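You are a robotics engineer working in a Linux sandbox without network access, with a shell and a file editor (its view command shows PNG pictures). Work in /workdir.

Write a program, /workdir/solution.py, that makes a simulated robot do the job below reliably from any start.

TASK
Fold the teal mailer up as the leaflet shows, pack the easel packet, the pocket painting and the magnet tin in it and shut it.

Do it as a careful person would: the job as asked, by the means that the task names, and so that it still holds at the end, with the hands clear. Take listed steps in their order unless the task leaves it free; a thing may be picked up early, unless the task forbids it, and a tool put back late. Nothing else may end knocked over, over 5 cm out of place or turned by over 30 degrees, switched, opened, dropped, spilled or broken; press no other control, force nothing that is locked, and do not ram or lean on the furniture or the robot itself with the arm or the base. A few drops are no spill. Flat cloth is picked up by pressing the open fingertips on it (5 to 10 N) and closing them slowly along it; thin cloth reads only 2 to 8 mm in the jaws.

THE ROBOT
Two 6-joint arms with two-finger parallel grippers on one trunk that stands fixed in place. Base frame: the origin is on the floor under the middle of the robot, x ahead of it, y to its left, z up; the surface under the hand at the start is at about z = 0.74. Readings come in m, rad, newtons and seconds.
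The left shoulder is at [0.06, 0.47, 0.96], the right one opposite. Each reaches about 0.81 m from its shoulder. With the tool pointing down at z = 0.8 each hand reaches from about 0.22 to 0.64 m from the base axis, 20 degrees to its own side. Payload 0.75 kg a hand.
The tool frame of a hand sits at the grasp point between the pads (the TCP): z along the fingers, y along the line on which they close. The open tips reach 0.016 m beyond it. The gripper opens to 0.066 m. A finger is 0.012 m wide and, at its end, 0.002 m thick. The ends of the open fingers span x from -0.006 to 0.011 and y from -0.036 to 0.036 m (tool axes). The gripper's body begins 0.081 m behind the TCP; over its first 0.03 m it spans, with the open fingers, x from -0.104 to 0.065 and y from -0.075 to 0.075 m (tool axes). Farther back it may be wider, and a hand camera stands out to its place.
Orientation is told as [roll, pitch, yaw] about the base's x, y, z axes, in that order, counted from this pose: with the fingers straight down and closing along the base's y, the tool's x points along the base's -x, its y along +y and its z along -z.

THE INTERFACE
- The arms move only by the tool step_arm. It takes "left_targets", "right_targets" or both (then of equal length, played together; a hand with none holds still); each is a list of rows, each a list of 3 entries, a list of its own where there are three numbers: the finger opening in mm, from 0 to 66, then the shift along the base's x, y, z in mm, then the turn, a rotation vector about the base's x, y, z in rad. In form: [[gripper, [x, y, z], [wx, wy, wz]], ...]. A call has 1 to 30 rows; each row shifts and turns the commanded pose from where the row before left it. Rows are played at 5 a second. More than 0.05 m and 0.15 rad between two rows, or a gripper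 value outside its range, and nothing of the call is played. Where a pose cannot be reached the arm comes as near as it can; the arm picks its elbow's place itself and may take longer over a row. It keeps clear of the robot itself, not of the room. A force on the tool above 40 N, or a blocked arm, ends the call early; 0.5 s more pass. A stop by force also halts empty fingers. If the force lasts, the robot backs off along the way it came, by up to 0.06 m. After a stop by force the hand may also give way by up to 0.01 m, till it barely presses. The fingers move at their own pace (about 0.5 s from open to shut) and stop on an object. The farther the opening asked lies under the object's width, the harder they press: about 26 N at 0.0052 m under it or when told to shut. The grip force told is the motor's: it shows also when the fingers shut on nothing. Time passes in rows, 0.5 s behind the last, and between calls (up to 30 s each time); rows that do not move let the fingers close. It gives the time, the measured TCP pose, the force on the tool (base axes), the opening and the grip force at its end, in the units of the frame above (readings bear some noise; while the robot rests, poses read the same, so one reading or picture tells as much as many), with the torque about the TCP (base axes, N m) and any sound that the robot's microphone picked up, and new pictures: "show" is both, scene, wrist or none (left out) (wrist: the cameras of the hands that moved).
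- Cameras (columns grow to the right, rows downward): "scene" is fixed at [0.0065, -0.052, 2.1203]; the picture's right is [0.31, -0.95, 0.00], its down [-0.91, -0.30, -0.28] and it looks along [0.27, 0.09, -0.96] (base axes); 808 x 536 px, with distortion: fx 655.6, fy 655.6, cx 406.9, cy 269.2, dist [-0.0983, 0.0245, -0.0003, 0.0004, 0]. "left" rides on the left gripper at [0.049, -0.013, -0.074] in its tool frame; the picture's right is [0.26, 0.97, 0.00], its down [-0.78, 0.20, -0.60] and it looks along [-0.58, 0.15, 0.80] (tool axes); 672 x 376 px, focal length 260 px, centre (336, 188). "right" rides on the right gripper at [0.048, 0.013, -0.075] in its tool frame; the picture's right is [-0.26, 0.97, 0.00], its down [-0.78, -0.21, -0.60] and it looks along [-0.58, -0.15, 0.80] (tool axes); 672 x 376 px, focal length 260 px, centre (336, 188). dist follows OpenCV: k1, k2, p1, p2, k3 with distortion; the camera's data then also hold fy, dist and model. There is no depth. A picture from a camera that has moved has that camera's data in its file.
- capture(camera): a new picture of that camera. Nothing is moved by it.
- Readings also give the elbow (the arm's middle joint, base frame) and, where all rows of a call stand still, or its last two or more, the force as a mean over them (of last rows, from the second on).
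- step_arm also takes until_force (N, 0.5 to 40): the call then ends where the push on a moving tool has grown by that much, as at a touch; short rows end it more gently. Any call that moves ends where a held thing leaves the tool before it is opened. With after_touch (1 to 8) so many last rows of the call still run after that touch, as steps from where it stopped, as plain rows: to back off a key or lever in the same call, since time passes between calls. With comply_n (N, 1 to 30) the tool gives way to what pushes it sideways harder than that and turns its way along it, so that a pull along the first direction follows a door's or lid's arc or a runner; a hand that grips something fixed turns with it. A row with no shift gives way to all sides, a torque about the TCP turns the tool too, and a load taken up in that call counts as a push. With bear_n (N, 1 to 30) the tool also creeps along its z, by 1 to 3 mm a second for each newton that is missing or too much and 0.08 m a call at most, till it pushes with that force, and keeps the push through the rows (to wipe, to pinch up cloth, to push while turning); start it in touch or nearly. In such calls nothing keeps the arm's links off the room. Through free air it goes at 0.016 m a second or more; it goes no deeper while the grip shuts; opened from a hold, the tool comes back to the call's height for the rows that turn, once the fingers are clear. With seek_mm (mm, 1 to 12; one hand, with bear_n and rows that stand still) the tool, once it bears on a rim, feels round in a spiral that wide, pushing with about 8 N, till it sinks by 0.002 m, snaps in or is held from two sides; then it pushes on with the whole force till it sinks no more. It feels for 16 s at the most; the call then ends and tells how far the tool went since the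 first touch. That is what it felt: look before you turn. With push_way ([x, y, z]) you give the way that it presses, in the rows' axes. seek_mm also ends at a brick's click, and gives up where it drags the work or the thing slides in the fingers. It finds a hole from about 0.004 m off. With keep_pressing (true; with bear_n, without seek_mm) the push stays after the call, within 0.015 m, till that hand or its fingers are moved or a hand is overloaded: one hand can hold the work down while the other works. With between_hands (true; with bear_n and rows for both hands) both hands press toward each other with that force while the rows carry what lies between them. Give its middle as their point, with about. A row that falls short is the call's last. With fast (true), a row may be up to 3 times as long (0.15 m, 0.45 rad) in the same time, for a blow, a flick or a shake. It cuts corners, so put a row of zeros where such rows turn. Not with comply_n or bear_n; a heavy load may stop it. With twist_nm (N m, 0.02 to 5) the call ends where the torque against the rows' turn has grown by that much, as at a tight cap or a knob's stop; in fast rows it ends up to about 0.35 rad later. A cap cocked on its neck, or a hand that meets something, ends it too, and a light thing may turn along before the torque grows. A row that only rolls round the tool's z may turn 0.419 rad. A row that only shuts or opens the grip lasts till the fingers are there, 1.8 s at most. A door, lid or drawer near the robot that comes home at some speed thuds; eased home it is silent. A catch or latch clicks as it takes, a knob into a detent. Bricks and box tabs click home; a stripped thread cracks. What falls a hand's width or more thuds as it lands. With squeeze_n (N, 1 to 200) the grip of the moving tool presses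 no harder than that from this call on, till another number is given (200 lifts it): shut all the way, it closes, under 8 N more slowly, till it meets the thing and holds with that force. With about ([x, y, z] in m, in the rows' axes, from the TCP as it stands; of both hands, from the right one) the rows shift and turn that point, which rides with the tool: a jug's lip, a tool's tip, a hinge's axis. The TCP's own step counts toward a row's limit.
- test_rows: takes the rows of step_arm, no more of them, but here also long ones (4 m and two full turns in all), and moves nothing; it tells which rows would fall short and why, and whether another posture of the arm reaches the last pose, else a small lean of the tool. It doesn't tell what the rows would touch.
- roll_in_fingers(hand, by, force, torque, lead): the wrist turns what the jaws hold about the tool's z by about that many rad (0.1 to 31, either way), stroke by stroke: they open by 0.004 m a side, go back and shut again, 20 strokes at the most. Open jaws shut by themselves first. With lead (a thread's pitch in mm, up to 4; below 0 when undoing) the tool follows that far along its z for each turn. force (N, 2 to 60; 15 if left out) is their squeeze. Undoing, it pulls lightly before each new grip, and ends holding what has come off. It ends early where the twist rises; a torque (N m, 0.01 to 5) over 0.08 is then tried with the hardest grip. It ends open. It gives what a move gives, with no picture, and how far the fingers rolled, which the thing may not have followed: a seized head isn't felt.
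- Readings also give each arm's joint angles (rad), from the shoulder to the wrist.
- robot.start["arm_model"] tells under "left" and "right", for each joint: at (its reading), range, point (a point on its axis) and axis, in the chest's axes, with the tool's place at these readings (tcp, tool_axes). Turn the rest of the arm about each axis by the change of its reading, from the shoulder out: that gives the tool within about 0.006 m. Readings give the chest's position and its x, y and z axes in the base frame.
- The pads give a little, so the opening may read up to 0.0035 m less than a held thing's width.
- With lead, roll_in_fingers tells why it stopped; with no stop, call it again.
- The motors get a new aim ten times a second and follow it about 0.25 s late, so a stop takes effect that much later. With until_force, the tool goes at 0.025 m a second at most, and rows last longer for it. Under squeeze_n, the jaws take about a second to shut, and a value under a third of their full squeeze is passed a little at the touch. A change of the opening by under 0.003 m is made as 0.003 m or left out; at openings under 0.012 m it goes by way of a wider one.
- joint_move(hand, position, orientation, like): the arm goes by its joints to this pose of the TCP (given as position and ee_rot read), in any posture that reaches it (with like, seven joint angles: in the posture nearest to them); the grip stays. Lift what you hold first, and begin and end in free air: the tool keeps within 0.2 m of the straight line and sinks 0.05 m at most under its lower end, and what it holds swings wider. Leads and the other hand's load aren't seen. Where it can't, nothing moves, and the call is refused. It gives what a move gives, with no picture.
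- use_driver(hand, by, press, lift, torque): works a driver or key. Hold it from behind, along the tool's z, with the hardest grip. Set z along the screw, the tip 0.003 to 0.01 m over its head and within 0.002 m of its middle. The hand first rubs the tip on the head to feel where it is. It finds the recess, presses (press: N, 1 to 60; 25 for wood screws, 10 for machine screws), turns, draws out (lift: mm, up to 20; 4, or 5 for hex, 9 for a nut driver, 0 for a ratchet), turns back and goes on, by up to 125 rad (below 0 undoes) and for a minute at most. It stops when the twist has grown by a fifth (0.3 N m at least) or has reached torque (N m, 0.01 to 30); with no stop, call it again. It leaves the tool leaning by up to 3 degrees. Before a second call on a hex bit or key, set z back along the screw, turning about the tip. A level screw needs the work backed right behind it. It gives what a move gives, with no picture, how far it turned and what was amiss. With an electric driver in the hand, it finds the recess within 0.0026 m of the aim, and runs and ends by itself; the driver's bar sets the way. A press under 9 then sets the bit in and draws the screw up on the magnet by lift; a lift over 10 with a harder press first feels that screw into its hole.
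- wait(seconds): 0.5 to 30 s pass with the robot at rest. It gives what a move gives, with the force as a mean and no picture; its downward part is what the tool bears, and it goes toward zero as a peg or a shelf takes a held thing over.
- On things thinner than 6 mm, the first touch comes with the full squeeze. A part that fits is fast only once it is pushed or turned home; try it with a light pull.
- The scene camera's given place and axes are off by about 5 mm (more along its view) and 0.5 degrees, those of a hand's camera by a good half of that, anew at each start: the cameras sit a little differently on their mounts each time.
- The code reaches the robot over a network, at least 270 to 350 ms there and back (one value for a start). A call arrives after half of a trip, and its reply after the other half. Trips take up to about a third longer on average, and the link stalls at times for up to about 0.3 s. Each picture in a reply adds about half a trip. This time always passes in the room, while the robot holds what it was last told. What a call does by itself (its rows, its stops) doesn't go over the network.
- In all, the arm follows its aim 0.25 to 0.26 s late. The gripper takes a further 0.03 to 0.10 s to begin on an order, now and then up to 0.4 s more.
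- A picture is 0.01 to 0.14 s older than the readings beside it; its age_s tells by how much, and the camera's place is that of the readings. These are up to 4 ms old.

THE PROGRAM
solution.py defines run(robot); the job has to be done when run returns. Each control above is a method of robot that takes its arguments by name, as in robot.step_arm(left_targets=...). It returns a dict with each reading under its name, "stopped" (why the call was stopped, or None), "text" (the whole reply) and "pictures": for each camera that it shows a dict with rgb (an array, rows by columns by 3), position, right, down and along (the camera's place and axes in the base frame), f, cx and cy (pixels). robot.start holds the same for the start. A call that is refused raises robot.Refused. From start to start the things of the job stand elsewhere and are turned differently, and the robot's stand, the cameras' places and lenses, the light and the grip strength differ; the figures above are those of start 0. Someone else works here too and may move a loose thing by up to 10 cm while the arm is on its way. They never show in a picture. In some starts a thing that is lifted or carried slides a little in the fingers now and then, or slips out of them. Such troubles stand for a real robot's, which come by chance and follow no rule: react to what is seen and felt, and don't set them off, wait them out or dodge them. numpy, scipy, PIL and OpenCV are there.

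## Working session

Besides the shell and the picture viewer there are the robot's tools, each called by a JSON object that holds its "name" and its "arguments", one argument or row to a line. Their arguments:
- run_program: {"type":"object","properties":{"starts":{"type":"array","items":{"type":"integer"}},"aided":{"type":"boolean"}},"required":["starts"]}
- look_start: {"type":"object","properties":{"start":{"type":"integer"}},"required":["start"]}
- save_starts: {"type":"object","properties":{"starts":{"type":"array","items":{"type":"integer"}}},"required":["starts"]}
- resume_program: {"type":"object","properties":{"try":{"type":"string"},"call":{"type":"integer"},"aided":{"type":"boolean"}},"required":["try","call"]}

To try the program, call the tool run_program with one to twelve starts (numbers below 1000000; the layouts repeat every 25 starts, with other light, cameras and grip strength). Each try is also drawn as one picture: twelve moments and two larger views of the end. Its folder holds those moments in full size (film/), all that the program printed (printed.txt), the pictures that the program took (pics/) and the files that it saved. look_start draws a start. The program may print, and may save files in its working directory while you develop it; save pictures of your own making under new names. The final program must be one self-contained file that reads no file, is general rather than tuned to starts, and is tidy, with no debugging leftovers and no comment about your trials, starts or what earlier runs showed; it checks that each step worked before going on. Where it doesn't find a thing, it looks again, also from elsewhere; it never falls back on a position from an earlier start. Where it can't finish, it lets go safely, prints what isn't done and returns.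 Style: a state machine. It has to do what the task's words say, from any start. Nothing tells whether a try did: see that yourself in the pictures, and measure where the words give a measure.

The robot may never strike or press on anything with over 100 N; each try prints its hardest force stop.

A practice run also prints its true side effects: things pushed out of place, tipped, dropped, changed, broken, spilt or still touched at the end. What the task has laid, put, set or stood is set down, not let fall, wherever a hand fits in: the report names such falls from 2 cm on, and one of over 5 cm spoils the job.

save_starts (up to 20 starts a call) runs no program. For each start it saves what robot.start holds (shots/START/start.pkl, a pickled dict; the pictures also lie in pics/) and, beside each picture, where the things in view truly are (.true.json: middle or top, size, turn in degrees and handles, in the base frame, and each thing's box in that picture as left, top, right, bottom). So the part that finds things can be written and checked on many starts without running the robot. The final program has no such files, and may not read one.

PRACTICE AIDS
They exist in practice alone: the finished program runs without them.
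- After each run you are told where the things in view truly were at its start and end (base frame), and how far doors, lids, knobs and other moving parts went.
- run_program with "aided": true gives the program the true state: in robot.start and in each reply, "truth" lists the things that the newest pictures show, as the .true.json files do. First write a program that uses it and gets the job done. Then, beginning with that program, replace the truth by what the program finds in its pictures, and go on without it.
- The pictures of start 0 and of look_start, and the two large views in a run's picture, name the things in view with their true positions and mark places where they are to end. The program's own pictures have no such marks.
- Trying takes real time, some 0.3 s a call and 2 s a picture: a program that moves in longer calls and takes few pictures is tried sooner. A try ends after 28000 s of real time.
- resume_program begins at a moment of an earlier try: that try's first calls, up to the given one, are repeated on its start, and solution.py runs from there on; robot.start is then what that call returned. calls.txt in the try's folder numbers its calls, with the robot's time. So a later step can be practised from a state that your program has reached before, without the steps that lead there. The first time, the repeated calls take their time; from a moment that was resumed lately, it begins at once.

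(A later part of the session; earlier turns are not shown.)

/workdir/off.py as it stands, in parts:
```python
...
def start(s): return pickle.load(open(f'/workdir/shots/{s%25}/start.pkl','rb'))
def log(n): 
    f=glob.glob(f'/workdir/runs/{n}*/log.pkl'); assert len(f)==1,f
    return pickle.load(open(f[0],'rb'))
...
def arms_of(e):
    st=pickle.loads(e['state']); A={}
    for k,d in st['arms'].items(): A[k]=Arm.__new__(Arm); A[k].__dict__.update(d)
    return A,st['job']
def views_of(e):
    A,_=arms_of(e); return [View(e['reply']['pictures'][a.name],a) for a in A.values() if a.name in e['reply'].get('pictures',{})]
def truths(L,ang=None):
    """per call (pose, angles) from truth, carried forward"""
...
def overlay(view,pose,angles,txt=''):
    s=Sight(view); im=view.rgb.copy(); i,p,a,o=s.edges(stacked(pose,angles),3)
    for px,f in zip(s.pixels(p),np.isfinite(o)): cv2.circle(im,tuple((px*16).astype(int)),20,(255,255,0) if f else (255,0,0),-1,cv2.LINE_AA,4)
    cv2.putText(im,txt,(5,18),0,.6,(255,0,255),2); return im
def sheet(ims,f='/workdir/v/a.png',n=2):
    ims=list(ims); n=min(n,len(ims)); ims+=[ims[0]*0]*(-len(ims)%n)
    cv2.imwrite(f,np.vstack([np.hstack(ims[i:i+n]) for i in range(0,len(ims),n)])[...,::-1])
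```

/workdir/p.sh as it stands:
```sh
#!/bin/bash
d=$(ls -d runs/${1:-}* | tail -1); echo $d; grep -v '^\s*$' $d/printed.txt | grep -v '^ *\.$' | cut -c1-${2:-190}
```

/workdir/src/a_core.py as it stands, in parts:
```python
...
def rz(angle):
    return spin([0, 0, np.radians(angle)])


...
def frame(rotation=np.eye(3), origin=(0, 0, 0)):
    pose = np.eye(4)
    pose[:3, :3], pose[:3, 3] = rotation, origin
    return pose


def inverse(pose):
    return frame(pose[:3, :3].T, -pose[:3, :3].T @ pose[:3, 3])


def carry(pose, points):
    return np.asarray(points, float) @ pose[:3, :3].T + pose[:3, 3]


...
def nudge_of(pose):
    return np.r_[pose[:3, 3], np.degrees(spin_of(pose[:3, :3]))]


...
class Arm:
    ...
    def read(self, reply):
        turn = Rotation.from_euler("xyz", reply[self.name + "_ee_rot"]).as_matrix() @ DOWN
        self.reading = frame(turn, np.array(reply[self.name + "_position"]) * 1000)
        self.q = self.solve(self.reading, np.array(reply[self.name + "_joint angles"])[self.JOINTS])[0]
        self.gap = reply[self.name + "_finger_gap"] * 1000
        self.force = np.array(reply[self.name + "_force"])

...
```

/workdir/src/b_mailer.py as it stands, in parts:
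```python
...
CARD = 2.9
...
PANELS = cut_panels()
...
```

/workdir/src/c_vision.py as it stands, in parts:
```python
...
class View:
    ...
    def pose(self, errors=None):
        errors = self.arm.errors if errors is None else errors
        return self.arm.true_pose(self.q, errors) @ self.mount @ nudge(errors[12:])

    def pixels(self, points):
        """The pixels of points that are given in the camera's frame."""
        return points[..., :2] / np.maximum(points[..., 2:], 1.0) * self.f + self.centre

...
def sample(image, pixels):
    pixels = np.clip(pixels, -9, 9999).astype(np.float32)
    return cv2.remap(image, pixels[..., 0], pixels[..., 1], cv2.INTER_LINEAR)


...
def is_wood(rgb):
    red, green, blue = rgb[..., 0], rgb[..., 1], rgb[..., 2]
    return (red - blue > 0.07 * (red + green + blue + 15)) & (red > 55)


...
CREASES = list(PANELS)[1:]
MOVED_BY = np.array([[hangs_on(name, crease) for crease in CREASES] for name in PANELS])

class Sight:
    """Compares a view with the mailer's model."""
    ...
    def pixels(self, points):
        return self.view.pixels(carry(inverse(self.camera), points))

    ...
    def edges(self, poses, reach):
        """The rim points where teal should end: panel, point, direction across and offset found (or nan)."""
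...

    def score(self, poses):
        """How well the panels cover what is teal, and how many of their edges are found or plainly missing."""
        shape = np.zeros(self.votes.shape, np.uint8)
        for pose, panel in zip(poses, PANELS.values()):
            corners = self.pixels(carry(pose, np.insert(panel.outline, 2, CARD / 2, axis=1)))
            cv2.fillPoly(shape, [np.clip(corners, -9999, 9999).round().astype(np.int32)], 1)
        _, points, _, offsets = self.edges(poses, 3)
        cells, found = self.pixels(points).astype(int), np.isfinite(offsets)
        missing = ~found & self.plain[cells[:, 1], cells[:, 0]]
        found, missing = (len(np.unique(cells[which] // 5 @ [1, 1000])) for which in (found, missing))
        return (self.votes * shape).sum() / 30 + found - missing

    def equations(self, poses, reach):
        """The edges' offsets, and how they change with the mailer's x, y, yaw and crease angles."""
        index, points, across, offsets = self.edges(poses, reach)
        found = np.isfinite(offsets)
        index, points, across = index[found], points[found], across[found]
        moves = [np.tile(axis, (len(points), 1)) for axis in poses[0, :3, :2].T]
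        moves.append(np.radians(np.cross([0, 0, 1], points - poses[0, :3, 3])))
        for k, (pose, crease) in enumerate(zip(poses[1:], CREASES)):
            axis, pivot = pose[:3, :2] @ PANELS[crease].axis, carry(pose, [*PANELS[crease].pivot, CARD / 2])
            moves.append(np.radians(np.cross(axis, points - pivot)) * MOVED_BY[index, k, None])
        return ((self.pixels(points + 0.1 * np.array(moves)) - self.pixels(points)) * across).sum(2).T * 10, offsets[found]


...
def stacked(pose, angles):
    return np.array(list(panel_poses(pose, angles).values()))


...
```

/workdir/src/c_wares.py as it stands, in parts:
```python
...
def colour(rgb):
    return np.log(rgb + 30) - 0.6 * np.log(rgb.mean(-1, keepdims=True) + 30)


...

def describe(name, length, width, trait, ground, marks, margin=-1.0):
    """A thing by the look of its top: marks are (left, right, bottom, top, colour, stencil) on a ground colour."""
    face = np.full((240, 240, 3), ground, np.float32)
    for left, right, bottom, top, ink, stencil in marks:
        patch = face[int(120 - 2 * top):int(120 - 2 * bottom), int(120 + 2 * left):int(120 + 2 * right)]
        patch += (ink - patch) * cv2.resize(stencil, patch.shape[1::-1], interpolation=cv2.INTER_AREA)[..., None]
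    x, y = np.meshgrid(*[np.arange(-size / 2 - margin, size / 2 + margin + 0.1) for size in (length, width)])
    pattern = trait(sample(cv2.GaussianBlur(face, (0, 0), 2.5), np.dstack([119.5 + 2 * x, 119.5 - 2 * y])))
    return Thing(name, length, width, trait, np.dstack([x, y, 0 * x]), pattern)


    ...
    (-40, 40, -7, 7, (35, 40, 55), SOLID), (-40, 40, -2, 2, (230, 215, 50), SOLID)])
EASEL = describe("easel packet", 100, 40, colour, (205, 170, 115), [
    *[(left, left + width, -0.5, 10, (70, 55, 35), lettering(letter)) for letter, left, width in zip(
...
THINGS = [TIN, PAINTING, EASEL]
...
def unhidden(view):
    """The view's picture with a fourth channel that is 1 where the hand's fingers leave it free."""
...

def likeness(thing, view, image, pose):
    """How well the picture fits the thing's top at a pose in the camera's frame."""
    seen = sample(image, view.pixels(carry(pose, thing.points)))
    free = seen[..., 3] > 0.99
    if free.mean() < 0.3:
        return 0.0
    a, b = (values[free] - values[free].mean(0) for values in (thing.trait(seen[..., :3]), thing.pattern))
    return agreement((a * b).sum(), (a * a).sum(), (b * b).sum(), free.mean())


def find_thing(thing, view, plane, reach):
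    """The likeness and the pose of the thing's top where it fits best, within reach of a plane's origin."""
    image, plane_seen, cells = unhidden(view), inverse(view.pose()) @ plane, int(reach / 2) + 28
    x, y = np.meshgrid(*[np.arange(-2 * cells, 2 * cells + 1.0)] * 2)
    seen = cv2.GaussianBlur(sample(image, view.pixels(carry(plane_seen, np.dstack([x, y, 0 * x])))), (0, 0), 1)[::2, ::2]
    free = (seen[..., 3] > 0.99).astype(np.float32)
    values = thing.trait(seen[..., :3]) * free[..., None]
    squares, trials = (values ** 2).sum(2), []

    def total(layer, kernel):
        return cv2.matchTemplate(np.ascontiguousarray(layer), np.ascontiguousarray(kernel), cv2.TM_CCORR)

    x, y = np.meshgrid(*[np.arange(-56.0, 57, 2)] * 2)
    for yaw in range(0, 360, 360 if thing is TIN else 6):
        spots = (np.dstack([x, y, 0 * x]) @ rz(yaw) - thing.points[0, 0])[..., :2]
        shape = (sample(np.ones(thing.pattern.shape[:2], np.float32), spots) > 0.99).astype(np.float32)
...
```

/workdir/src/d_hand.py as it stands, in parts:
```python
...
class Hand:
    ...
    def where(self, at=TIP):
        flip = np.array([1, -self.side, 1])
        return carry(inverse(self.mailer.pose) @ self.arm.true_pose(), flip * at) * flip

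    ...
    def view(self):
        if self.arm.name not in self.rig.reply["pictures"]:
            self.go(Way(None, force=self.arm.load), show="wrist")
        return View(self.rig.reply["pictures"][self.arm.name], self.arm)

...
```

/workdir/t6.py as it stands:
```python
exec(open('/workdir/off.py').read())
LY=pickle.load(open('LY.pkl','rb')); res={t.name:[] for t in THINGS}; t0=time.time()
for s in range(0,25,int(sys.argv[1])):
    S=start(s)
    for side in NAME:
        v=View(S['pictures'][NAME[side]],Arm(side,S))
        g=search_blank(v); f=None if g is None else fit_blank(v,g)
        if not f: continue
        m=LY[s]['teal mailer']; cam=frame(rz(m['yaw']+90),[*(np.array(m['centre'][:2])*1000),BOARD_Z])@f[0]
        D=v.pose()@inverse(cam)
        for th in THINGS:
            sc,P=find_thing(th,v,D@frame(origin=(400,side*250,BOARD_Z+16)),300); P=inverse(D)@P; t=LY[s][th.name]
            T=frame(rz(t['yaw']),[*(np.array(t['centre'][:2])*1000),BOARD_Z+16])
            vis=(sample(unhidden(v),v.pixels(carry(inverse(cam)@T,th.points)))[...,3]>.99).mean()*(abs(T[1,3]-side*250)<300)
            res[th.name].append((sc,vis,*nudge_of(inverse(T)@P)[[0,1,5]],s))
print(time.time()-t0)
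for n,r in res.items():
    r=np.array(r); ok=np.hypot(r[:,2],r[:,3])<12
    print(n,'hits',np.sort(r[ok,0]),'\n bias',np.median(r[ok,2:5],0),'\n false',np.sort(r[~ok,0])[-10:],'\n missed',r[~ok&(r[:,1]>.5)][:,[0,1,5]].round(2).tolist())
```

View /workdir/v/a.png

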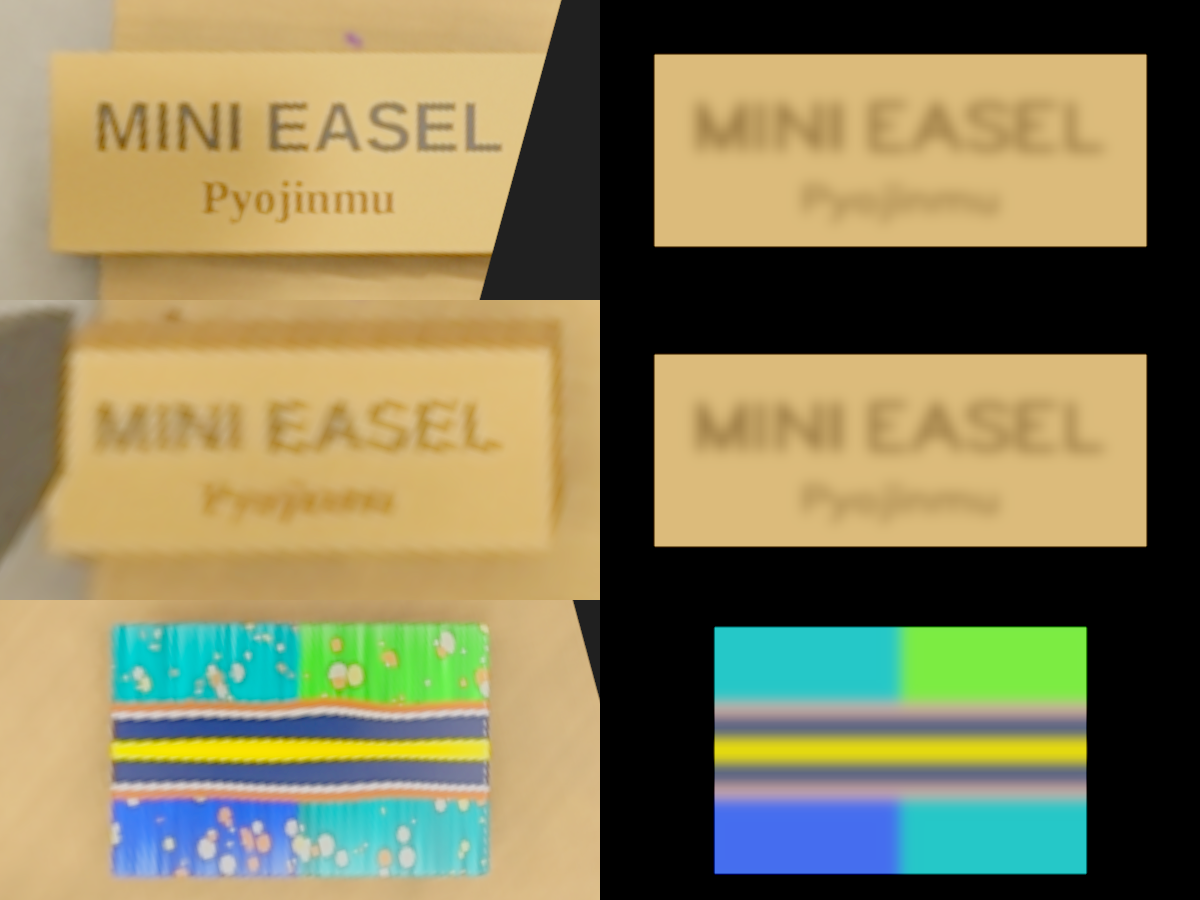

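```bash
cd /workdir && python - <<'E'
s=open('src/c_wares.py').read()
s=s.replace('''def describe(name''','''def inkiness(rgb):
    ground = cv2.morphologyEx(np.ascontiguousarray(rgb), cv2.MORPH_CLOSE, np.ones((11, 11), np.uint8))
    return (np.log((ground[..., 0] + 30) / (rgb[..., 0] + 30)) * is_wood(ground))[..., None]


def soft(image):
    return np.atleast_3d(cv2.GaussianBlur(image, (0, 0), 1.4))


def describe(name''')
s=s.replace("pattern = trait(sample(cv2.GaussianBlur(face, (0, 0), 2.5), np.dstack([119.5 + 2 * x, 119.5 - 2 * y])))","pattern = soft(trait(sample(cv2.GaussianBlur(face, (0, 0), 1.6), np.dstack([119.5 + 2 * x, 119.5 - 2 * y]))))")
s=s.replace('''    seen = sample(image, view.pixels(carry(pose, thing.points)))
    free = seen[..., 3] > 0.99
''','''    values, free = traits_at(thing, view, image, carry(pose, thing.points))
''').replace("for values in (thing.trait(seen[..., :3]), thing.pattern))","for values in (values, thing.pattern))")
s=s.replace('''def likeness(''','''def traits_at(thing, view, image, points):
    """The thing's trait on a 1 mm grid of points in the camera's frame, and which of them are in sight."""
    seen = sample(image, view.pixels(points))
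    return soft(thing.trait(seen[..., :3])), soft(seen[..., 3])[..., 0] > 0.97


def likeness(''')
s=s.replace('''    seen = cv2.GaussianBlur(sample(image, view.pixels(carry(plane_seen, np.dstack([x, y, 0 * x])))), (0, 0), 1)[::2, ::2]
    free = (seen[..., 3] > 0.99).astype(np.float32)
    values = thing.trait(seen[..., :3]) * free[..., None]
''','''    values, free = traits_at(thing, view, image, carry(plane_seen, np.dstack([x, y, 0 * x])))
    free = free[::2, ::2].astype(np.float32)
    values = values[::2, ::2] * free[..., None]
''')
open('src/c_wares.py','w').write(s)
E
cat > t8.py <<'E'
exec(open('off.py').read())
for r in sys.argv[1:]:
  for e in log(r):
    T={t['name']:t for t in e['reply'].get('truth',[])}
    for v in views_of(e):
        o=''
        for t in THINGS:
            if t.name not in T: continue
            c=np.array(T[t.name]['centre'])*1000+[0,0,8]; P=frame(rz(T[t.name]['yaw']),c)
            vis=(sample(unhidden(v),v.pixels(carry(inverse(v.pose())@P,t.points)))[...,3]>.99).mean()
            if vis<.3: continue
            t0=time.time(); sc,Q=find_thing(t,v,frame(origin=c),110)
            o+=f" {t.name[:3]} vis{vis:.1f} d{np.linalg.norm(v.pose()[:3,3]-c):.0f} {sc:.2f} {nudge_of(inverse(P)@Q)[[0,1,5]].round()} {time.time()-t0:.1f}s|"
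        if o: print(e['n'],o)
E
python t8.py 049 & python t6.py 2; wait
```

```text
215  eas vis1.0 d276 0.81 [-3.  1. -1.] 0.4s|
216  mag vis1.0 d445 0.99 [ -2.   4. 159.] 0.0s| poc vis1.0 d356 0.90 [-0.  4. -0.] 0.4s|
217  eas vis1.0 d345 0.77 [-5.  1. -1.] 0.4s|
218  mag vis1.0 d159 0.99 [ -3.   5. 160.] 0.0s|
221  mag vis0.9 d90 0.99 [ -2.   4. 160.] 0.0s|
225  mag vis0.9 d92 0.94 [ 1. -2. -3.] 0.0s|
229  mag vis1.0 d181 0.99 [ 0. -3. -8.] 0.0s|
231  mag vis1.0 d289 1.00 [ 2. -5. -5.] 0.0s|
232  poc vis1.0 d159 0.86 [-1.  4. -0.] 0.4s|
235  poc vis0.9 d92 0.81 [-2.  4. -0.] 0.4s|
239  mag vis1.0 d173 0.01 [-86. -25.  -8.] 0.0s| poc vis0.9 d91 0.71 [ 3. -3. -1.] 0.4s|
243  mag vis1.0 d178 0.03 [-18. -12.  -7.] 0.0s| poc vis1.0 d162 0.84 [ 0. -3. -0.] 0.4s|
245  mag vis1.0 d288 0.05 [-10. -37.  -6.] 0.0s| poc vis1.0 d277 0.90 [ 3. -5. -0.] 0.4s|
246  eas vis0.9 d146 0.67 [-14. -95.  80.] 0.4s|
97.8999719619751
magnet tin hits [0.98 0.98 0.98 0.98 0.99 0.99 0.99 0.99 0.99 0.99 0.99 1.   1.  ] 
 bias [-0.27 -0.06 47.71] 
 false [0. 0. 0. 0. 0. 0. 0. 0. 0. 0.] 
 missed []
pocket painting hits [0.66 0.78 0.87 0.88 0.88 0.89 0.89 0.89 0.9  0.9  0.91 0.92] 
 bias [ 0.11  0.78 -0.4 ] 
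 false [0.55 0.56 0.56 0.56 0.57 0.58 0.59 0.6  0.62 0.63] 
 missed []
easel packet hits [0.7  0.73 0.73 0.74 0.75 0.75 0.81 0.87 0.91] 
 bias [-0.32  0.46  0.24] 
 false [0.57 0.58 0.59 0.6  0.61 0.61 0.61 0.63 0.66 0.67] 
 missed [[0.66, 0.97, 16.0]]
```

```bash
cd /workdir && sed -i 's/describe("easel packet", 100, 40, colour,/describe("easel packet", 100, 40, inkiness,/' src/c_wares.py && (python t8.py 049 | grep eas & sed 's/for th in THINGS:/for th in THINGS[2:]:/; s/for t in THINGS}/for t in THINGS[2:]}/' t6.py > t6e.py; python t6e.py 1; wait)
```

```text
215  eas vis1.0 d276 0.95 [-3.  1. -1.] 0.2s|
217  eas vis1.0 d345 0.91 [-5.  1. -0.] 0.2s|
246  eas vis0.9 d146 0.96 [-3.  1. -0.] 0.2s|
30.49433469772339
easel packet hits [0.69 0.77 0.79 0.79 0.81 0.83 0.84 0.89 0.91 0.92 0.92 0.93 0.93 0.94 0.95 0.95 0.95 0.98] 
 bias [-0.2   0.19 -0.09] 
 false [0.58 0.58 0.59 0.59 0.62 0.63 0.7  0.71 0.77 0.77] 
 missed []
```

```bash
cd /workdir && cat > t9.py <<'E'
src=open('t6e.py').read().replace("            res[th.name].append(","""            if sc>.6 and (np.linalg.norm((inverse(T)@P)[:2,3])>12 or sc<.8):
                x,y=np.meshgrid(np.arange(-75,75,.5),np.arange(40,-40,-.5)); r=sample(v.rgb,v.pixels(carry(inverse(cam)@P,np.dstack([x,y,0*x])))); cv2.putText(r,f'{s} {sc:.2f} {P[:2,3].round()}',(3,15),0,.5,(255,0,0),1); ims.append(r)
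            res[th.name].append(""")
ims=[]; exec(src); sheet(ims,n=4)
E
python t9.py 1 >/dev/null
```

```text
(no output)
```

View /workdir/v/a.png

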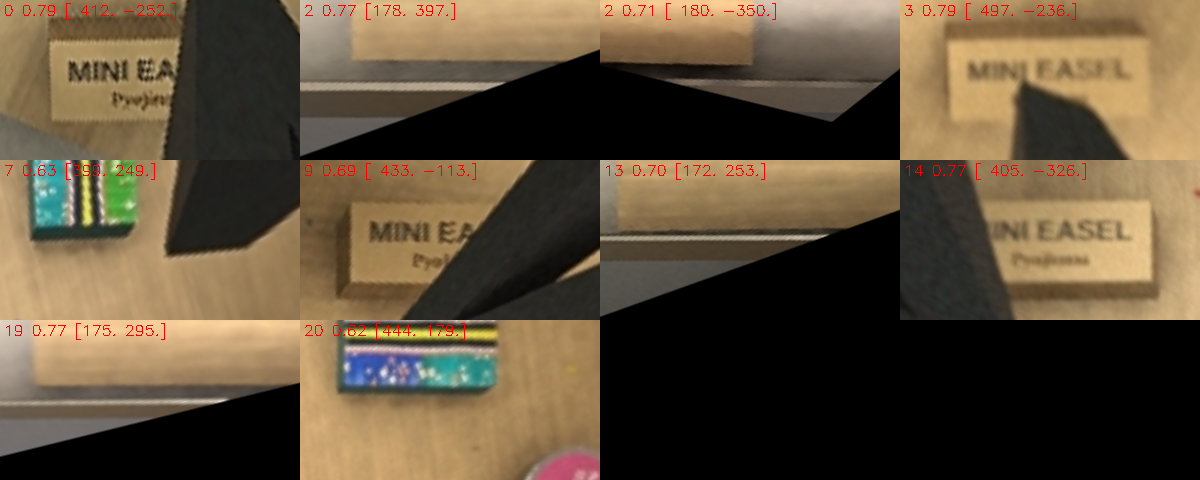

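```bash
cd /workdir && python - <<'E'
s=open('src/c_wares.py').read()
s=s.replace("return (np.log((ground[..., 0] + 30) / (rgb[..., 0] + 30)) * is_wood(ground))[..., None]","return np.where(is_wood(ground), np.log((ground[..., 0] + 30) / (rgb[..., 0] + 30)), np.float32(-0.3))[..., None]")
open('src/c_wares.py','w').write(s)
E
(python t8.py 049 | grep eas & python t6e.py 1; wait)
python - <<'E'
import pickle,json,glob,numpy as np
LY=pickle.load(open('/workdir/LY.pkl','rb'))
print([k for k in LY[0] if 'mailer ' not in k])
for s in range(25):
    d=LY[s]; print(s,*[f"{k[:5]}({d[k]['centre'][0]*1000:.0f},{d[k]['centre'][1]*1000:.0f},{d[k]['yaw']:.0f})" for k in d if 'centre' in d[k] and 'mailer ' not in k])
E
```

```text
215  eas vis1.0 d276 0.95 [-3.  1. -1.] 0.2s|
217  eas vis1.0 d345 0.91 [-5.  1. -0.] 0.2s|
246  eas vis0.9 d146 0.96 [-3.  1. -0.] 0.2s|
28.37037754058838
easel packet hits [0.69 0.77 0.79 0.79 0.81 0.83 0.84 0.89 0.91 0.92 0.92 0.93 0.93 0.94 0.95 0.95 0.95 0.98] 
 bias [-0.2   0.19 -0.09] 
 false [0.62 0.63 0.66 0.66 0.67 0.7  0.7  0.71 0.71 0.76] 
 missed []
['teal mailer', 'easel packet', 'pocket painting', 'magnet tin']
0 teal (282,100,-90) easel(411,-252,24) pocke(386,446,-135) magne(514,294,-47)
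1 teal (382,135,-91) easel(504,-222,175) pocke(497,423,-146) magne(398,412,-54) packi(462,134,-91)
2 teal (331,46,-90) easel(449,-260,28) pocke(519,377,-161) magne(369,356,152) packi(411,46,-90)
3 teal (328,42,-89) easel(493,-237,29) pocke(434,395,-113) magne(430,292,68) packi(408,42,-89)
4 teal (272,58,-90) easel(423,-292,98) pocke(421,414,-57) magne(473,247,162) packi(352,59,-90)
5 teal (327,72,-90) easel(444,-104,6) pocke(562,339,31) magne(419,419,-1) packi(407,73,-90)
6 teal (281,-47,-89) easel(310,-363,64) pocke(347,314,-161) magne(438,247,168) packi(361,-46,-89)
7 teal (335,-22,-89) easel(506,-343,120) pocke(376,300,-100) magne(545,206,7) packi(415,-20,-89)
8 teal (273,5,-90) easel(348,-351,-173) pocke(345,352,-26) magne(501,315,59) packi(353,5,-90)
9 teal (279,106,-89) easel(432,-111,-84) pocke(429,320,92) magne(280,385,-56) packi(359,108,-89)
10 teal (287,-2,-89) easel(396,-345,-47) pocke(358,333,109) magne(464,336,-164) packi(367,-1,-89)
11 teal (284,-74,-90) easel(367,-404,14) pocke(401,131,-164) magne(366,283,-64)
12 teal (336,-90,-89) easel(495,-293,173) pocke(376,207,61) magne(503,89,-89)
13 teal (327,-79,-89) easel(475,-365,144) pocke(417,222,-47) magne(544,204,26)
14 teal (282,-12,-90) easel(404,-325,177) pocke(411,347,-84) magne(494,286,-73) packi(362,-12,-90)
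15 teal (278,-61,-90) easel(389,-432,23) pocke(387,179,14) magne(350,297,-52)
16 teal (329,125,-90) easel(388,-221,141) pocke(500,474,-174) magne(516,315,-138) packi(409,125,-90)
17 teal (380,126,-88) easel(431,-226,-136) pocke(559,343,85) magne(576,463,-72)
18 teal (333,124,-91) easel(365,-226,85) pocke(424,435,103) magne(527,445,87) packi(413,123,-91)
19 teal (327,-49,-90) easel(466,-268,-116) pocke(393,288,-45) magne(482,270,-4)
20 teal (278,-93,-91) easel(430,-305,-86) pocke(436,213,-9) magne(500,120,-119) packi(358,-94,-91)
21 teal (287,128,-90) easel(396,-192,-176) pocke(319,440,84) magne(504,391,-64) packi(367,127,-90)
22 teal (333,-18,-90) easel(390,-380,93) pocke(419,272,-141) magne(556,252,-159) packi(413,-17,-90)
23 teal (331,-26,-89) easel(471,-211,177) pocke(498,194,-139) magne(348,276,57)
24 teal (328,115,-89) easel(486,-139,136) pocke(539,453,-149) magne(389,446,73) packi(408,116,-89)
```

```bash
cd /workdir && python - <<'E'
s=open('src/c_wares.py').read()
s=s.replace("return np.where(is_wood(ground), np.log((ground[..., 0] + 30) / (rgb[..., 0] + 30)), np.float32(-0.3))[..., None]","return (np.log((ground[..., 0] + 30) / (rgb[..., 0] + 30)) * is_wood(ground))[..., None]")
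open('src/c_wares.py','w').write(s)
exec(open('off.py').read())
S=start(22); P=S['pictures']['scene']; im=P['rgb'][0:282,150:654]
L={e['n']:e for e in log('049')}
sheet([cv2.resize(im,(672,376)),L[245]['reply']['pictures']['left']['rgb']])
print({k:v for k,v in P.items() if k!='rgb'})
E
```

```text
{'position': array([0.31, 0.62, 1.44]), 'right': array([-0.99, -0.12,  0.  ]), 'down': array([-0.08,  0.7 , -0.71]), 'along': array([ 0.08, -0.71, -0.7 ]), 'f': 524.4, 'cx': 406.9, 'cy': 269.2, 'fy': 524.4, 'dist': array([-0.1 ,  0.02, -0.  ,  0.  ,  0.  ]), 'model': 'radial', 'age_s': 0.087}
```

View /workdir/v/a.png

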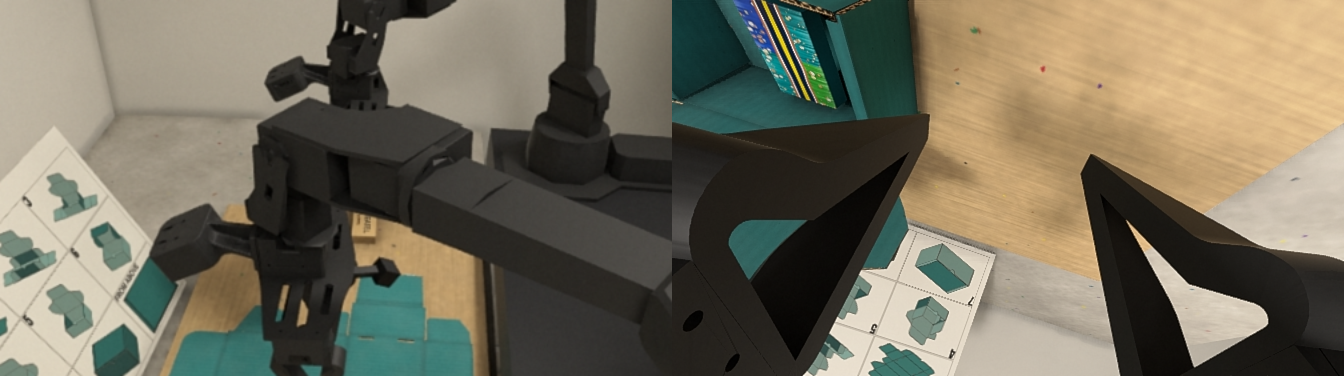

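```bash
cd /workdir && python - <<'E'
exec(open('off.py').read())
P=start(22)['pictures']['scene']
K=np.array([[P['f'],0,P['cx']],[0,P['f'],P['cy']],[0,0,1]])
u=cv2.undistortPoints(np.array([[[297,196.5]],[[189.75,95.25]]]),K,P['dist'])[:,0]
r=[a*P['right']+b*P['down']+P['along'] for a,b in u]; c=P['position']*1000
f=c+r[0]*(740-c[2])/r[0][2]; t=c+r[1]*(f[1]-c[1])/r[1][1]; print(f,t)
E
grep -n "lift_edge\|hold(\|fold_back_ear\|slide\|raise_back" runs/02[0-7]*/solution.py 2>/dev/null | grep -v def | tail -30; ls runs/022*; ./p.sh 022 150 | head -60
```

```text
[ 666.68 -285.31  740.  ] [ 854.39 -285.31  975.36]
runs/020_start22/solution.py:623:    job.lift_edge(RIGHT,ear,(82,-135.2),tool(0,12))
runs/022_start22/solution.py:660:        job.hold(-side, (88, -50, CARD), tool(90, 30), 50, 14)
runs/022_start22/solution.py:661:        job.lift_edge(side, 'right back ear', (85, -135.2), tool(0, 12))
runs/022_start22/solution.py:663:    job.fold_back_ear(LEFT); job.angles['left back ear']=90
runs/022_start22/solution.py:666:    job.hold(LEFT, (-20, -50, CARD), tool(90, 35), 50, 14)
runs/022_start22/solution.py:667:    job.fold_back_ear(RIGHT); job.angles['right back ear']=90
runs/022_start22/solution.py:669:    job.raise_back(RIGHT)
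runs/023_start22/solution.py:883:    job.raise_back(RIGHT)
runs/023_start22/solution.py:888:    job.hold(LEFT,(0,-148,CARD),tool(90,35),60,16)
runs/024_start22/solution.py:884:    job.raise_back(RIGHT)
runs/024_start22/solution.py:888:    job.hold(LEFT,(0,-148,CARD),tool(90,35),60,16)
runs/025_start22/solution.py:881:    job.hold(LEFT,(0,-148,CARD),tool(90,35),60,12)
runs/026_start22/solution.py:878:    job.hold(LEFT,(33,-36,CARD),tool(0,0,-10),40,12)
runs/026_start22/solution.py:884:    job.hold(LEFT,(5,-50,CARD),tool(90,24),40,12)
runs/027_start22/solution.py:792:        self.hold(-side, (3, -30, CARD), tool(-90, 15), 60, 14)
runs/027_start22/solution.py:805:        self.hold(-side, (38, -30, CARD), tool(-90, 15), 24, 16)
runs/027_start22/solution.py:895:    job.hold(LEFT,(3,-40,CARD),tool(-90,15),40,14)
calls.txt
ck_back.pkl
ck_ears.pkl
film
film.png
log.pkl
pics
printed.txt
solution.py
runs/022_start22
17 t49 l[87.5 52.  20.6] e[-0.5  2.  -2.3] F[-4.  4.  2.] g50.0 | M[333. -18. 750.] y0 t0  
18 t51 l[89.7 48.8  5.8] e[ 1.7 -1.2  2.9] F[-4.  6. 20.] g50.2 | M[334. -19. 750.] y1 t0  
19 t54 r[  86.9 -127.6   18.8] e[ 1.9  1.  -0.4] F[-3. -4.  2.] g30.0 | M[334. -19. 750.] y1 t0  
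20 t55 r[  85.  -129.     4.3] e[-0.  -0.4  0.1] F[-2. -2. 10.] g30.0 | M[334. -19. 750.] y1 t0  
21 t57 r[  87.1 -120.6    4.5] e[ 2.1 -0.1  0.4] F[-3. -9.  8.] g30.9 | M[334. -19. 750.] y0 t0  
22 t60 r[  87.5 -110.9   30.2] e[ 2.5 -2.  -1.6] F[ -4. -10.   3.] g30.8 | M[334. -19. 750.] y0 t0 RBe=37  
23 t61 r[  85.1 -118.8   38.1] e[ 0.1 -0.7 -1.4] F[ 6.  5. -2.] g59.8 | M[334. -19. 750.] y0 t0 RBe=14  
24 t63 r[  85.4 -117.3   98.5] e[0.3 1.4 0.4] F[-0.  1. -2.] g59.8 | M[334. -19. 750.] y0 t0 RBe=14  
25 t64 l[90.1 47.4 65.4] e[ 0.2 -1.1 -0.5] F[ 1.  0. -3.] g50.0 | M[333. -18. 750.] y1 t0 RBe=14  
26 t68 l[ 85.8 138.3  60.7] e[ 0.8 -1.7  0.7] F[-3.  2. -0.] g50.0 | M[333. -18. 750.] y1 t0 RBe=14  
27 t72 r[ 87.  -49.1  23.1] e[-1.   0.9  0.2] F[-4. -2.  2.] g49.8 | M[333. -18. 750.] y1 t0 RBe=14  
28 t74 r[ 89.  -48.    6.6] e[1.  2.  3.7] F[-5. -5. 23.] g50.0 | M[333. -18. 751.] y1 t0 RBe=14  
29 t75 l[ 87.2 128.3  17.7] e[ 2.2 -0.2 -1.4] F[-4.  4.  2.] g30.0 | M[333. -18. 751.] y1 t0 RBe=14  
30 t77 l[ 84.9 128.9   3.2] e[-0.1  0.4 -0.9] F[ 2. -0.  9.] g30.0 | M[333. -18. 751.] y1 t0 RBe=14  
31 t78 l[ 85.4 121.    3.1] e[ 0.4  0.5 -1. ] F[-2.  9.  5.] g30.8 | M[333. -18. 751.] y1 t0 RBe=14  
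32 t81 l[ 85.8 109.4  30.2] e[ 0.8  0.6 -1.6] F[-6. 11.  5.] g30.9 | M[333. -18. 751.] y1 t0 LBe=39 RBe=14  
33 t83 l[ 86.1 119.5  36.8] e[ 1.1  1.5 -2.7] F[ 5. -6. -2.] g60.0 | M[333. -18. 751.] y1 t0 LBe=15 RBe=14  
34 t85 l[ 85.6 129.7  15.4] e[ 0.6 -1.  -0.5] F[-4.  2.  2.] g39.9 | M[333. -18. 751.] y1 t0 LBe=15 RBe=14  
35 t90 l[89.2 34.2 29.2] e[ 4.2  0.  -0.2] F[-3.  4.  3.] g39.9 | M[333. -18. 751.] y1 t0 LBe=156 RBe=14  
36 t94 | M[333. -18. 750.] y1 t0 LBe=157 RBe=14  
37 t97 l[ 85.5 114.9  91.1] e[ 0.5  0.4 -1.5] F[ 4. -3. -2.] g39.9 | M[333. -17. 750.] y1 t0 RBe=14 LBe=91  
38 t99 r[ 89.4 -46.6  65.9] e[-0.3  1.1 -0.8] F[ 1.  1. -3.] g49.8 | M[333. -19. 750.] y1 t0 LBe=91 RBe=14  
39 t102 r[  84.7 -140.2   58. ] e[-0.3 -0.2 -2. ] F[ 4.  3. -3.] g49.8 | M[333. -19. 750.] y1 t0 RBe=14 LBe=91  
40 t104 l[-19.8 101.2  79.1] e[ 0.2  1.2 -0.9] F[ 4. -3. -2.] g39.9 | M[333. -19. 750.] y1 t0 RBe=14 LBe=91  
41 t108 l[-18.5  50.5  21. ] e[ 1.5  0.5 -1.9] F[-2.  3.  3.] g49.9 | M[333. -19. 750.] y1 t0 RBe=14 LBe=91  
42 t110 l[-17.8  48.9   6.4] e[ 2.2 -1.1  3.5] F[-5.  6. 20.] g50.0 | M[333. -19. 750.] y1 t0 RBe=14 LBe=91  
43 t111 r[  84.5 -129.7   16.2] e[-0.5  1.   0.4] F[-4. -2.  2.] g39.8 | M[333. -19. 750.] y1 t0 RBe=14 LBe=91  
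44 t116 r[ 89.1 -36.2  29.1] e[ 4.1 -2.  -0.3] F[-5. -4.  3.] g39.9 | M[333. -20. 750.] y1 t0 RBe=158 LBe=91  
45 t120 | M[333. -20. 750.] y1 t0 RBe=158 LBe=91  
46 t123 r[  84.8 -116.1   91.4] e[-0.2 -1.6 -1.2] F[ 4.  1. -2.] g39.8 | M[333. -20. 750.] y1 t0 RBe=92 LBe=91  
== checkpoint ears call 46
47 t126 r[ 91.2 -86.6  25.9] e[-0.8 -1.6 -2.6] F[-0. -0.  2.] g49.8 | M[333. -20. 750.] y1 t0 RBe=92 LBe=91  
48 t130 r[ 89.7 -87.1  22.9] e[-2.3 -2.1 -5.6] F[-2. -2.  2.] g2.6 | M[333. -20. 750.] y1 t0 RBe=90 LBe=91  
49 t134 r[  46.8 -101.8   36.9] e[ 18.6 -16.8  -1. ] F[ 8. -3.  3.] g4.5 | M[319. -27. 750.] y-8 t0 RBe=94 B=27 LBe=91  
50 t138 | M[319. -27. 750.] y-8 t0 RBe=94 B=27 LBe=91  
51 t140 r[ 57.4 -95.2  40. ] e[  3.4 -10.2  -6.4] F[-2. -8. -2.] g5.1 | M[324. -25. 753.] y-5 t2 RBe=96 LO=2 B=18 LBe=91  
52 t141 r[ 54.4 -89.8  40.2] e[ 0.4 -4.8 -6.2] F[ 0.  1. -0.] g40.0 | M[324. -25. 750.] y-5 t0 RBe=92 B=7 LBe=91  
53 t142 r[  7.2 -86.3  79.5] e[-1.1 -1.3 -2.6] F[ 2.  4. -2.] g40.0 | M[324. -25. 750.] y-5 t0 RBe=92 LBe=91 B=7  
== checkpoint back call 53
```

```bash
cd /workdir; cat t.py; python - <<'E'
exec(open('off.py').read())
for r in ('048','047','036','044'):
    print(r,[e['n'] for e in log(r) if 'track' in e],[e['n'] for e in log(r) if e['reply']['pictures']])
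E
./p.sh 048 150
```

```text
exec(open('/workdir/off.py').read())
rng=np.random.default_rng(0)
AB={k:''.join(w[0].upper() for w in k.split()) for k in CREASES}; AB.update(lid='Lid',flap='T')
for r in sys.argv[1:]:
  L=log(r); T=truths(L)
  for e in L:
    V=views_of(e)
    if not V: continue
    p,a=T[e['n']]; a0=dict(a); d=dict.fromkeys(CREASES,1.5); d['pose']=5
    cs=[c for c in CREASES if abs(a[c])>3]
    for c in cs: a0[c]+=rng.normal()*7; d[c]=12
    t=time.time(); P,A,D=track(V,p@nudge([*rng.normal(size=2)*4,0,0,0,rng.normal()*1.5]),a0,d)
    print(r,e['n'],f'{time.time()-t:.1f}s',nudge_of(inverse(p)@P)[[0,1,5]].round(1),*[f"{AB[c]}{a[c]:.0f}{A[c]-a[c]:+.0f}"+('!!' if abs(A[c]-a[c])>3+3*D[c] else '') for c in cs if D[c]<4])
048 [245, 254, 262] [245, 248, 249, 250, 251, 254, 262]
047 [245, 256, 258] [245, 247, 248, 249, 251, 252, 256, 258]
036 [71, 79, 83, 91, 96, 101, 106, 111, 116, 117, 124, 129, 132] [71, 79, 83, 91, 96, 101, 106, 111, 116, 117, 124, 129, 132]
044 [160, 164, 171, 176, 177, 184, 189, 198] [160, 164, 171, 176, 177, 184, 189, 193, 198]
runs/048_start22
245 t623 r(-40,-90,221) e(0,0,-4) F(-2,-4,-1) g65.9 | M(375,-7)y3 LW=85 LT=88 T=60 RW=86 LO=90 RT=88 RFe=90 RI=91 RO=90 RBe=90  
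   see (376,-11)y4 Lid=-1 T=59~3
246 t626 r(50,-14,206) e(-1,1,-2) F(0,0,4) g53.9 | M(375,-7)y3 T=66 B=89  
247 t633 r(-14,-15,105) e(2,0,1) F(0,0,6) g54.5 | M(376,-6)y3 T=117 Lid=44 RW=88 F=89 LW=88 B=91  
248 t634 r(-17,-14,96) e(0,1,1) F(-1,0,7) g54.6 | M(376,-6)y3 T=114 Lid=53  
249 t637 r(-16,-10,93) e(-1,5,6) F(-4,-3,6) g53.9 | M(379,-4)y3 T=106 Lid=63  
250 t639 r(-24,-12,85) e(2,3,3) F(-3,-3,4) g66.0 | M(378,-6)y3 Lid=77 T=101  
251 t641 r(-27,-14,77) e(-1,1,-1) F(-3,-3,8) g65.9 | M(376,-8)y3 Lid=91 T=88  
252 t646 | M(376,-8)y3  
253 t648 r(-27,-17,149) e(1,-2,-1) F(1,0,-2) g66.0 | M(375,-10)y2  
254 t651 r(-72,-121,158) e(-2,-1,-2) F(3,5,-1) g66.0 | M(375,-10)y2 LI=91  
   see (378,-14)y2 Lid=77[91] T=91 LW=86[89]
== checkpoint tucked call 254
255 t662 | M(375,-10)y2  
256 t664 r(-41,-7,118) e(-1,-2,-3) F(-3,-6,0) g66.0 | M(375,-10)y2  
257 t667 r(-40,-8,70) e(0,-3,-1) F(0,-2,20) g65.5 | M(375,-10)y2  
258 t672 | M(375,-10)y2  
259 t675 r(-40,-7,120) e(0,-2,-1) F(1,1,-3) g66.0 | M(375,-10)y2  
260 t686 | M(375,-10)y2  
261 t716 | M(375,-10)y2  
262 t718 r(-71,-121,158) e(-1,-1,-2) F(4,4,0) g66.0 | M(375,-10)y2  
   see (377,-14)y2 Lid=77[92] LW=86[89]
```

```bash
cd /workdir && python - <<'E'
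exec(open('off.py').read())
ims=[]
for r,n,t in (('048',254,1),('047',256,0),('036',111,0),('044',177,0)):
    L=log(r); T=truths(L); E={e['n']:e for e in L}
    j=arms_of(E.get(n+1,E[n]))[1]; P,A=j['pose'],j['angles']
    if t: A=T[n][1]
    ims+=[overlay(v,P,A,f'{r} {n}') for v in views_of(E[n])]
sheet(ims)
E
```

```text
(no output)
```

View /workdir/v/a.png

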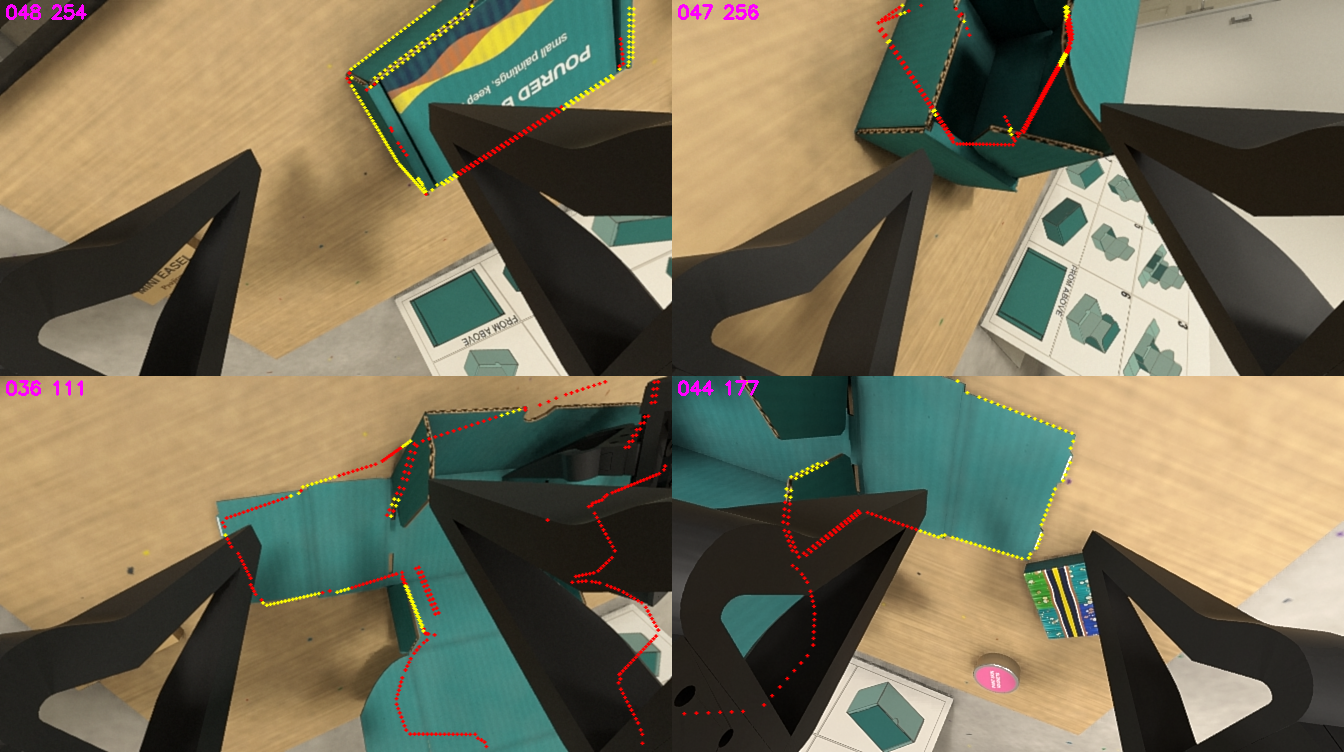

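```bash
cd /workdir && python - <<'E'
s=open('src/c_vision.py').read()
a=s.index('    def score(self, poses):'); b=s.index('    def equations(')
s=s[:a]+'''    def cover(self, poses, shrink=1):
        """How well the panels cover what is teal and leave the wood free; the lid's outside may have any colour."""
        votes = self.votes[::shrink, ::shrink]
        shape = np.zeros(votes.shape, np.uint8)
        corners = self.pixels(np.einsum("nij,nj->ni", poses[CORNERS[0], :3], CORNERS[1])) / shrink
        outlines = np.split(np.clip(corners, -9999, 9999).round().astype(np.int32), np.flatnonzero(np.diff(CORNERS[0])) + 1)
        for outline in outlines:
            cv2.fillPoly(shape, [outline], 1)
        if (self.camera[:3, 3] - poses[LID, :3, 3]) @ poses[LID, :3, 2] < 0:
            cv2.fillPoly(shape, [outlines[LID]], 2)
        return (votes[shape == 1].sum() + (votes[shape == 2] > 0).sum()) * shrink ** 2

    def tally(self, poses):
        """How many stretches of the panels' edges are found, and how many are plainly missing."""
        _, points, _, offsets = self.edges(poses, 3)
        cells, found = self.pixels(points).astype(int), np.isfinite(offsets)
        missing = ~found & self.plain[cells[:, 1], cells[:, 0]]
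        return [len(np.unique(cells[which] // 5 @ [1, 1000])) for which in (found, missing)]

    def score(self, poses):
        found, missing = self.tally(poses)
        return self.cover(poses) / 30 + found - missing

'''+s[b:]
s=s.replace('''MOVED_BY =''','''LID = list(PANELS).index("lid")
CORNERS = [np.array(column) for column in zip(*[(index, (*corner, CARD / 2, 1)) for index, panel in enumerate(PANELS.values())
                                                for corner in panel.outline])]
MOVED_BY =''')
open('src/c_vision.py','w').write(s)
exec(open('off.py').read())
for r in ('036','038','044','045','046','047','048','049'):
    L=log(r); T=truths(L); E={e['n']:e for e in L}; o=[]
    for n,e in E.items():
        if 'track' not in e or n+1 not in E: continue
        j=arms_of(E[n+1])[1]; s=Sight(views_of(e)[0]); f,m=s.tally(stacked(j['pose'],j['angles']))
        bad=max(abs(j['angles'][c]-T[n][1][c]) for c in CREASES); d=np.linalg.norm(nudge_of(inverse(T[n][0])@j['pose'])*[1,1,0,0,0,2])
        o.append(f"{n}:{f}/{m}"+(f"(a{bad:.0f})" if bad>9 else '')+(f"(d{d:.0f})" if d>9 else ''))
    print(r,*o)
L=log('048'); T=truths(L); e=[e for e in L if e['n']==254][0]; s=Sight(views_of(e)[0]); P=arms_of(L[10])[1]['pose']
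for P in (P,T[254][0]):
  print([(l,int(s.cover(stacked(P,{**T[254][1],'lid':l}))/30),*s.tally(stacked(P,{**T[254][1],'lid':l}))) for l in range(70,97,3)])
E
```

```text
036 71:123/26 79:70/0 83:124/3 91:256/30 96:280/14 101:38/211(a93)(d46) 106:47/242(a93)(d40) 111:52/145(a93)(d38) 116:126/131(a93)(d23) 117:47/30(a93)(d16) 124:59/42(a93)(d12) 129:86/84(a93)
038 94:298/15 97:207/23 102:180/19 105:208/37 108:164/36 113:202/37 114:64/15 121:54/19 126:135/15(a45) 129:91/9 134:88/9 135:118/11 139:307/15 144:293/10
044 160:89/22(a21) 164:72/34(a21) 171:98/2(a21) 176:112/0(a21) 177:76/0(a21) 184:62/0(a21) 189:181/5(a44) 198:64/68(a46)
045 160:94/20(a10) 167:66/39 174:105/2 179:101/6 180:72/0 187:66/0 192:172/10(a46) 204:109/19(a9)
046 212:108/18 217:108/18 219:40/62 227:197/21 234:98/18 235:99/18 240:101/21
047 245:94/6 256:19/83(a54)(d66)
048 245:94/6 254:118/16(a14)
049 215:33/7 231:47/6 245:42/7
[(70, 603, 79, 27), (73, 637, 86, 28), (76, 662, 92, 28), (79, 671, 107, 31), (82, 678, 117, 22), (85, 684, 119, 17), (88, 685, 136, 16), (91, 688, 134, 16), (94, 694, 133, 16)]
[(70, 593, 75, 34), (73, 619, 76, 35), (76, 627, 87, 37), (79, 630, 101, 39), (82, 636, 99, 38), (85, 642, 99, 37), (88, 655, 128, 28), (91, 664, 124, 28), (94, 666, 124, 28)]
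```

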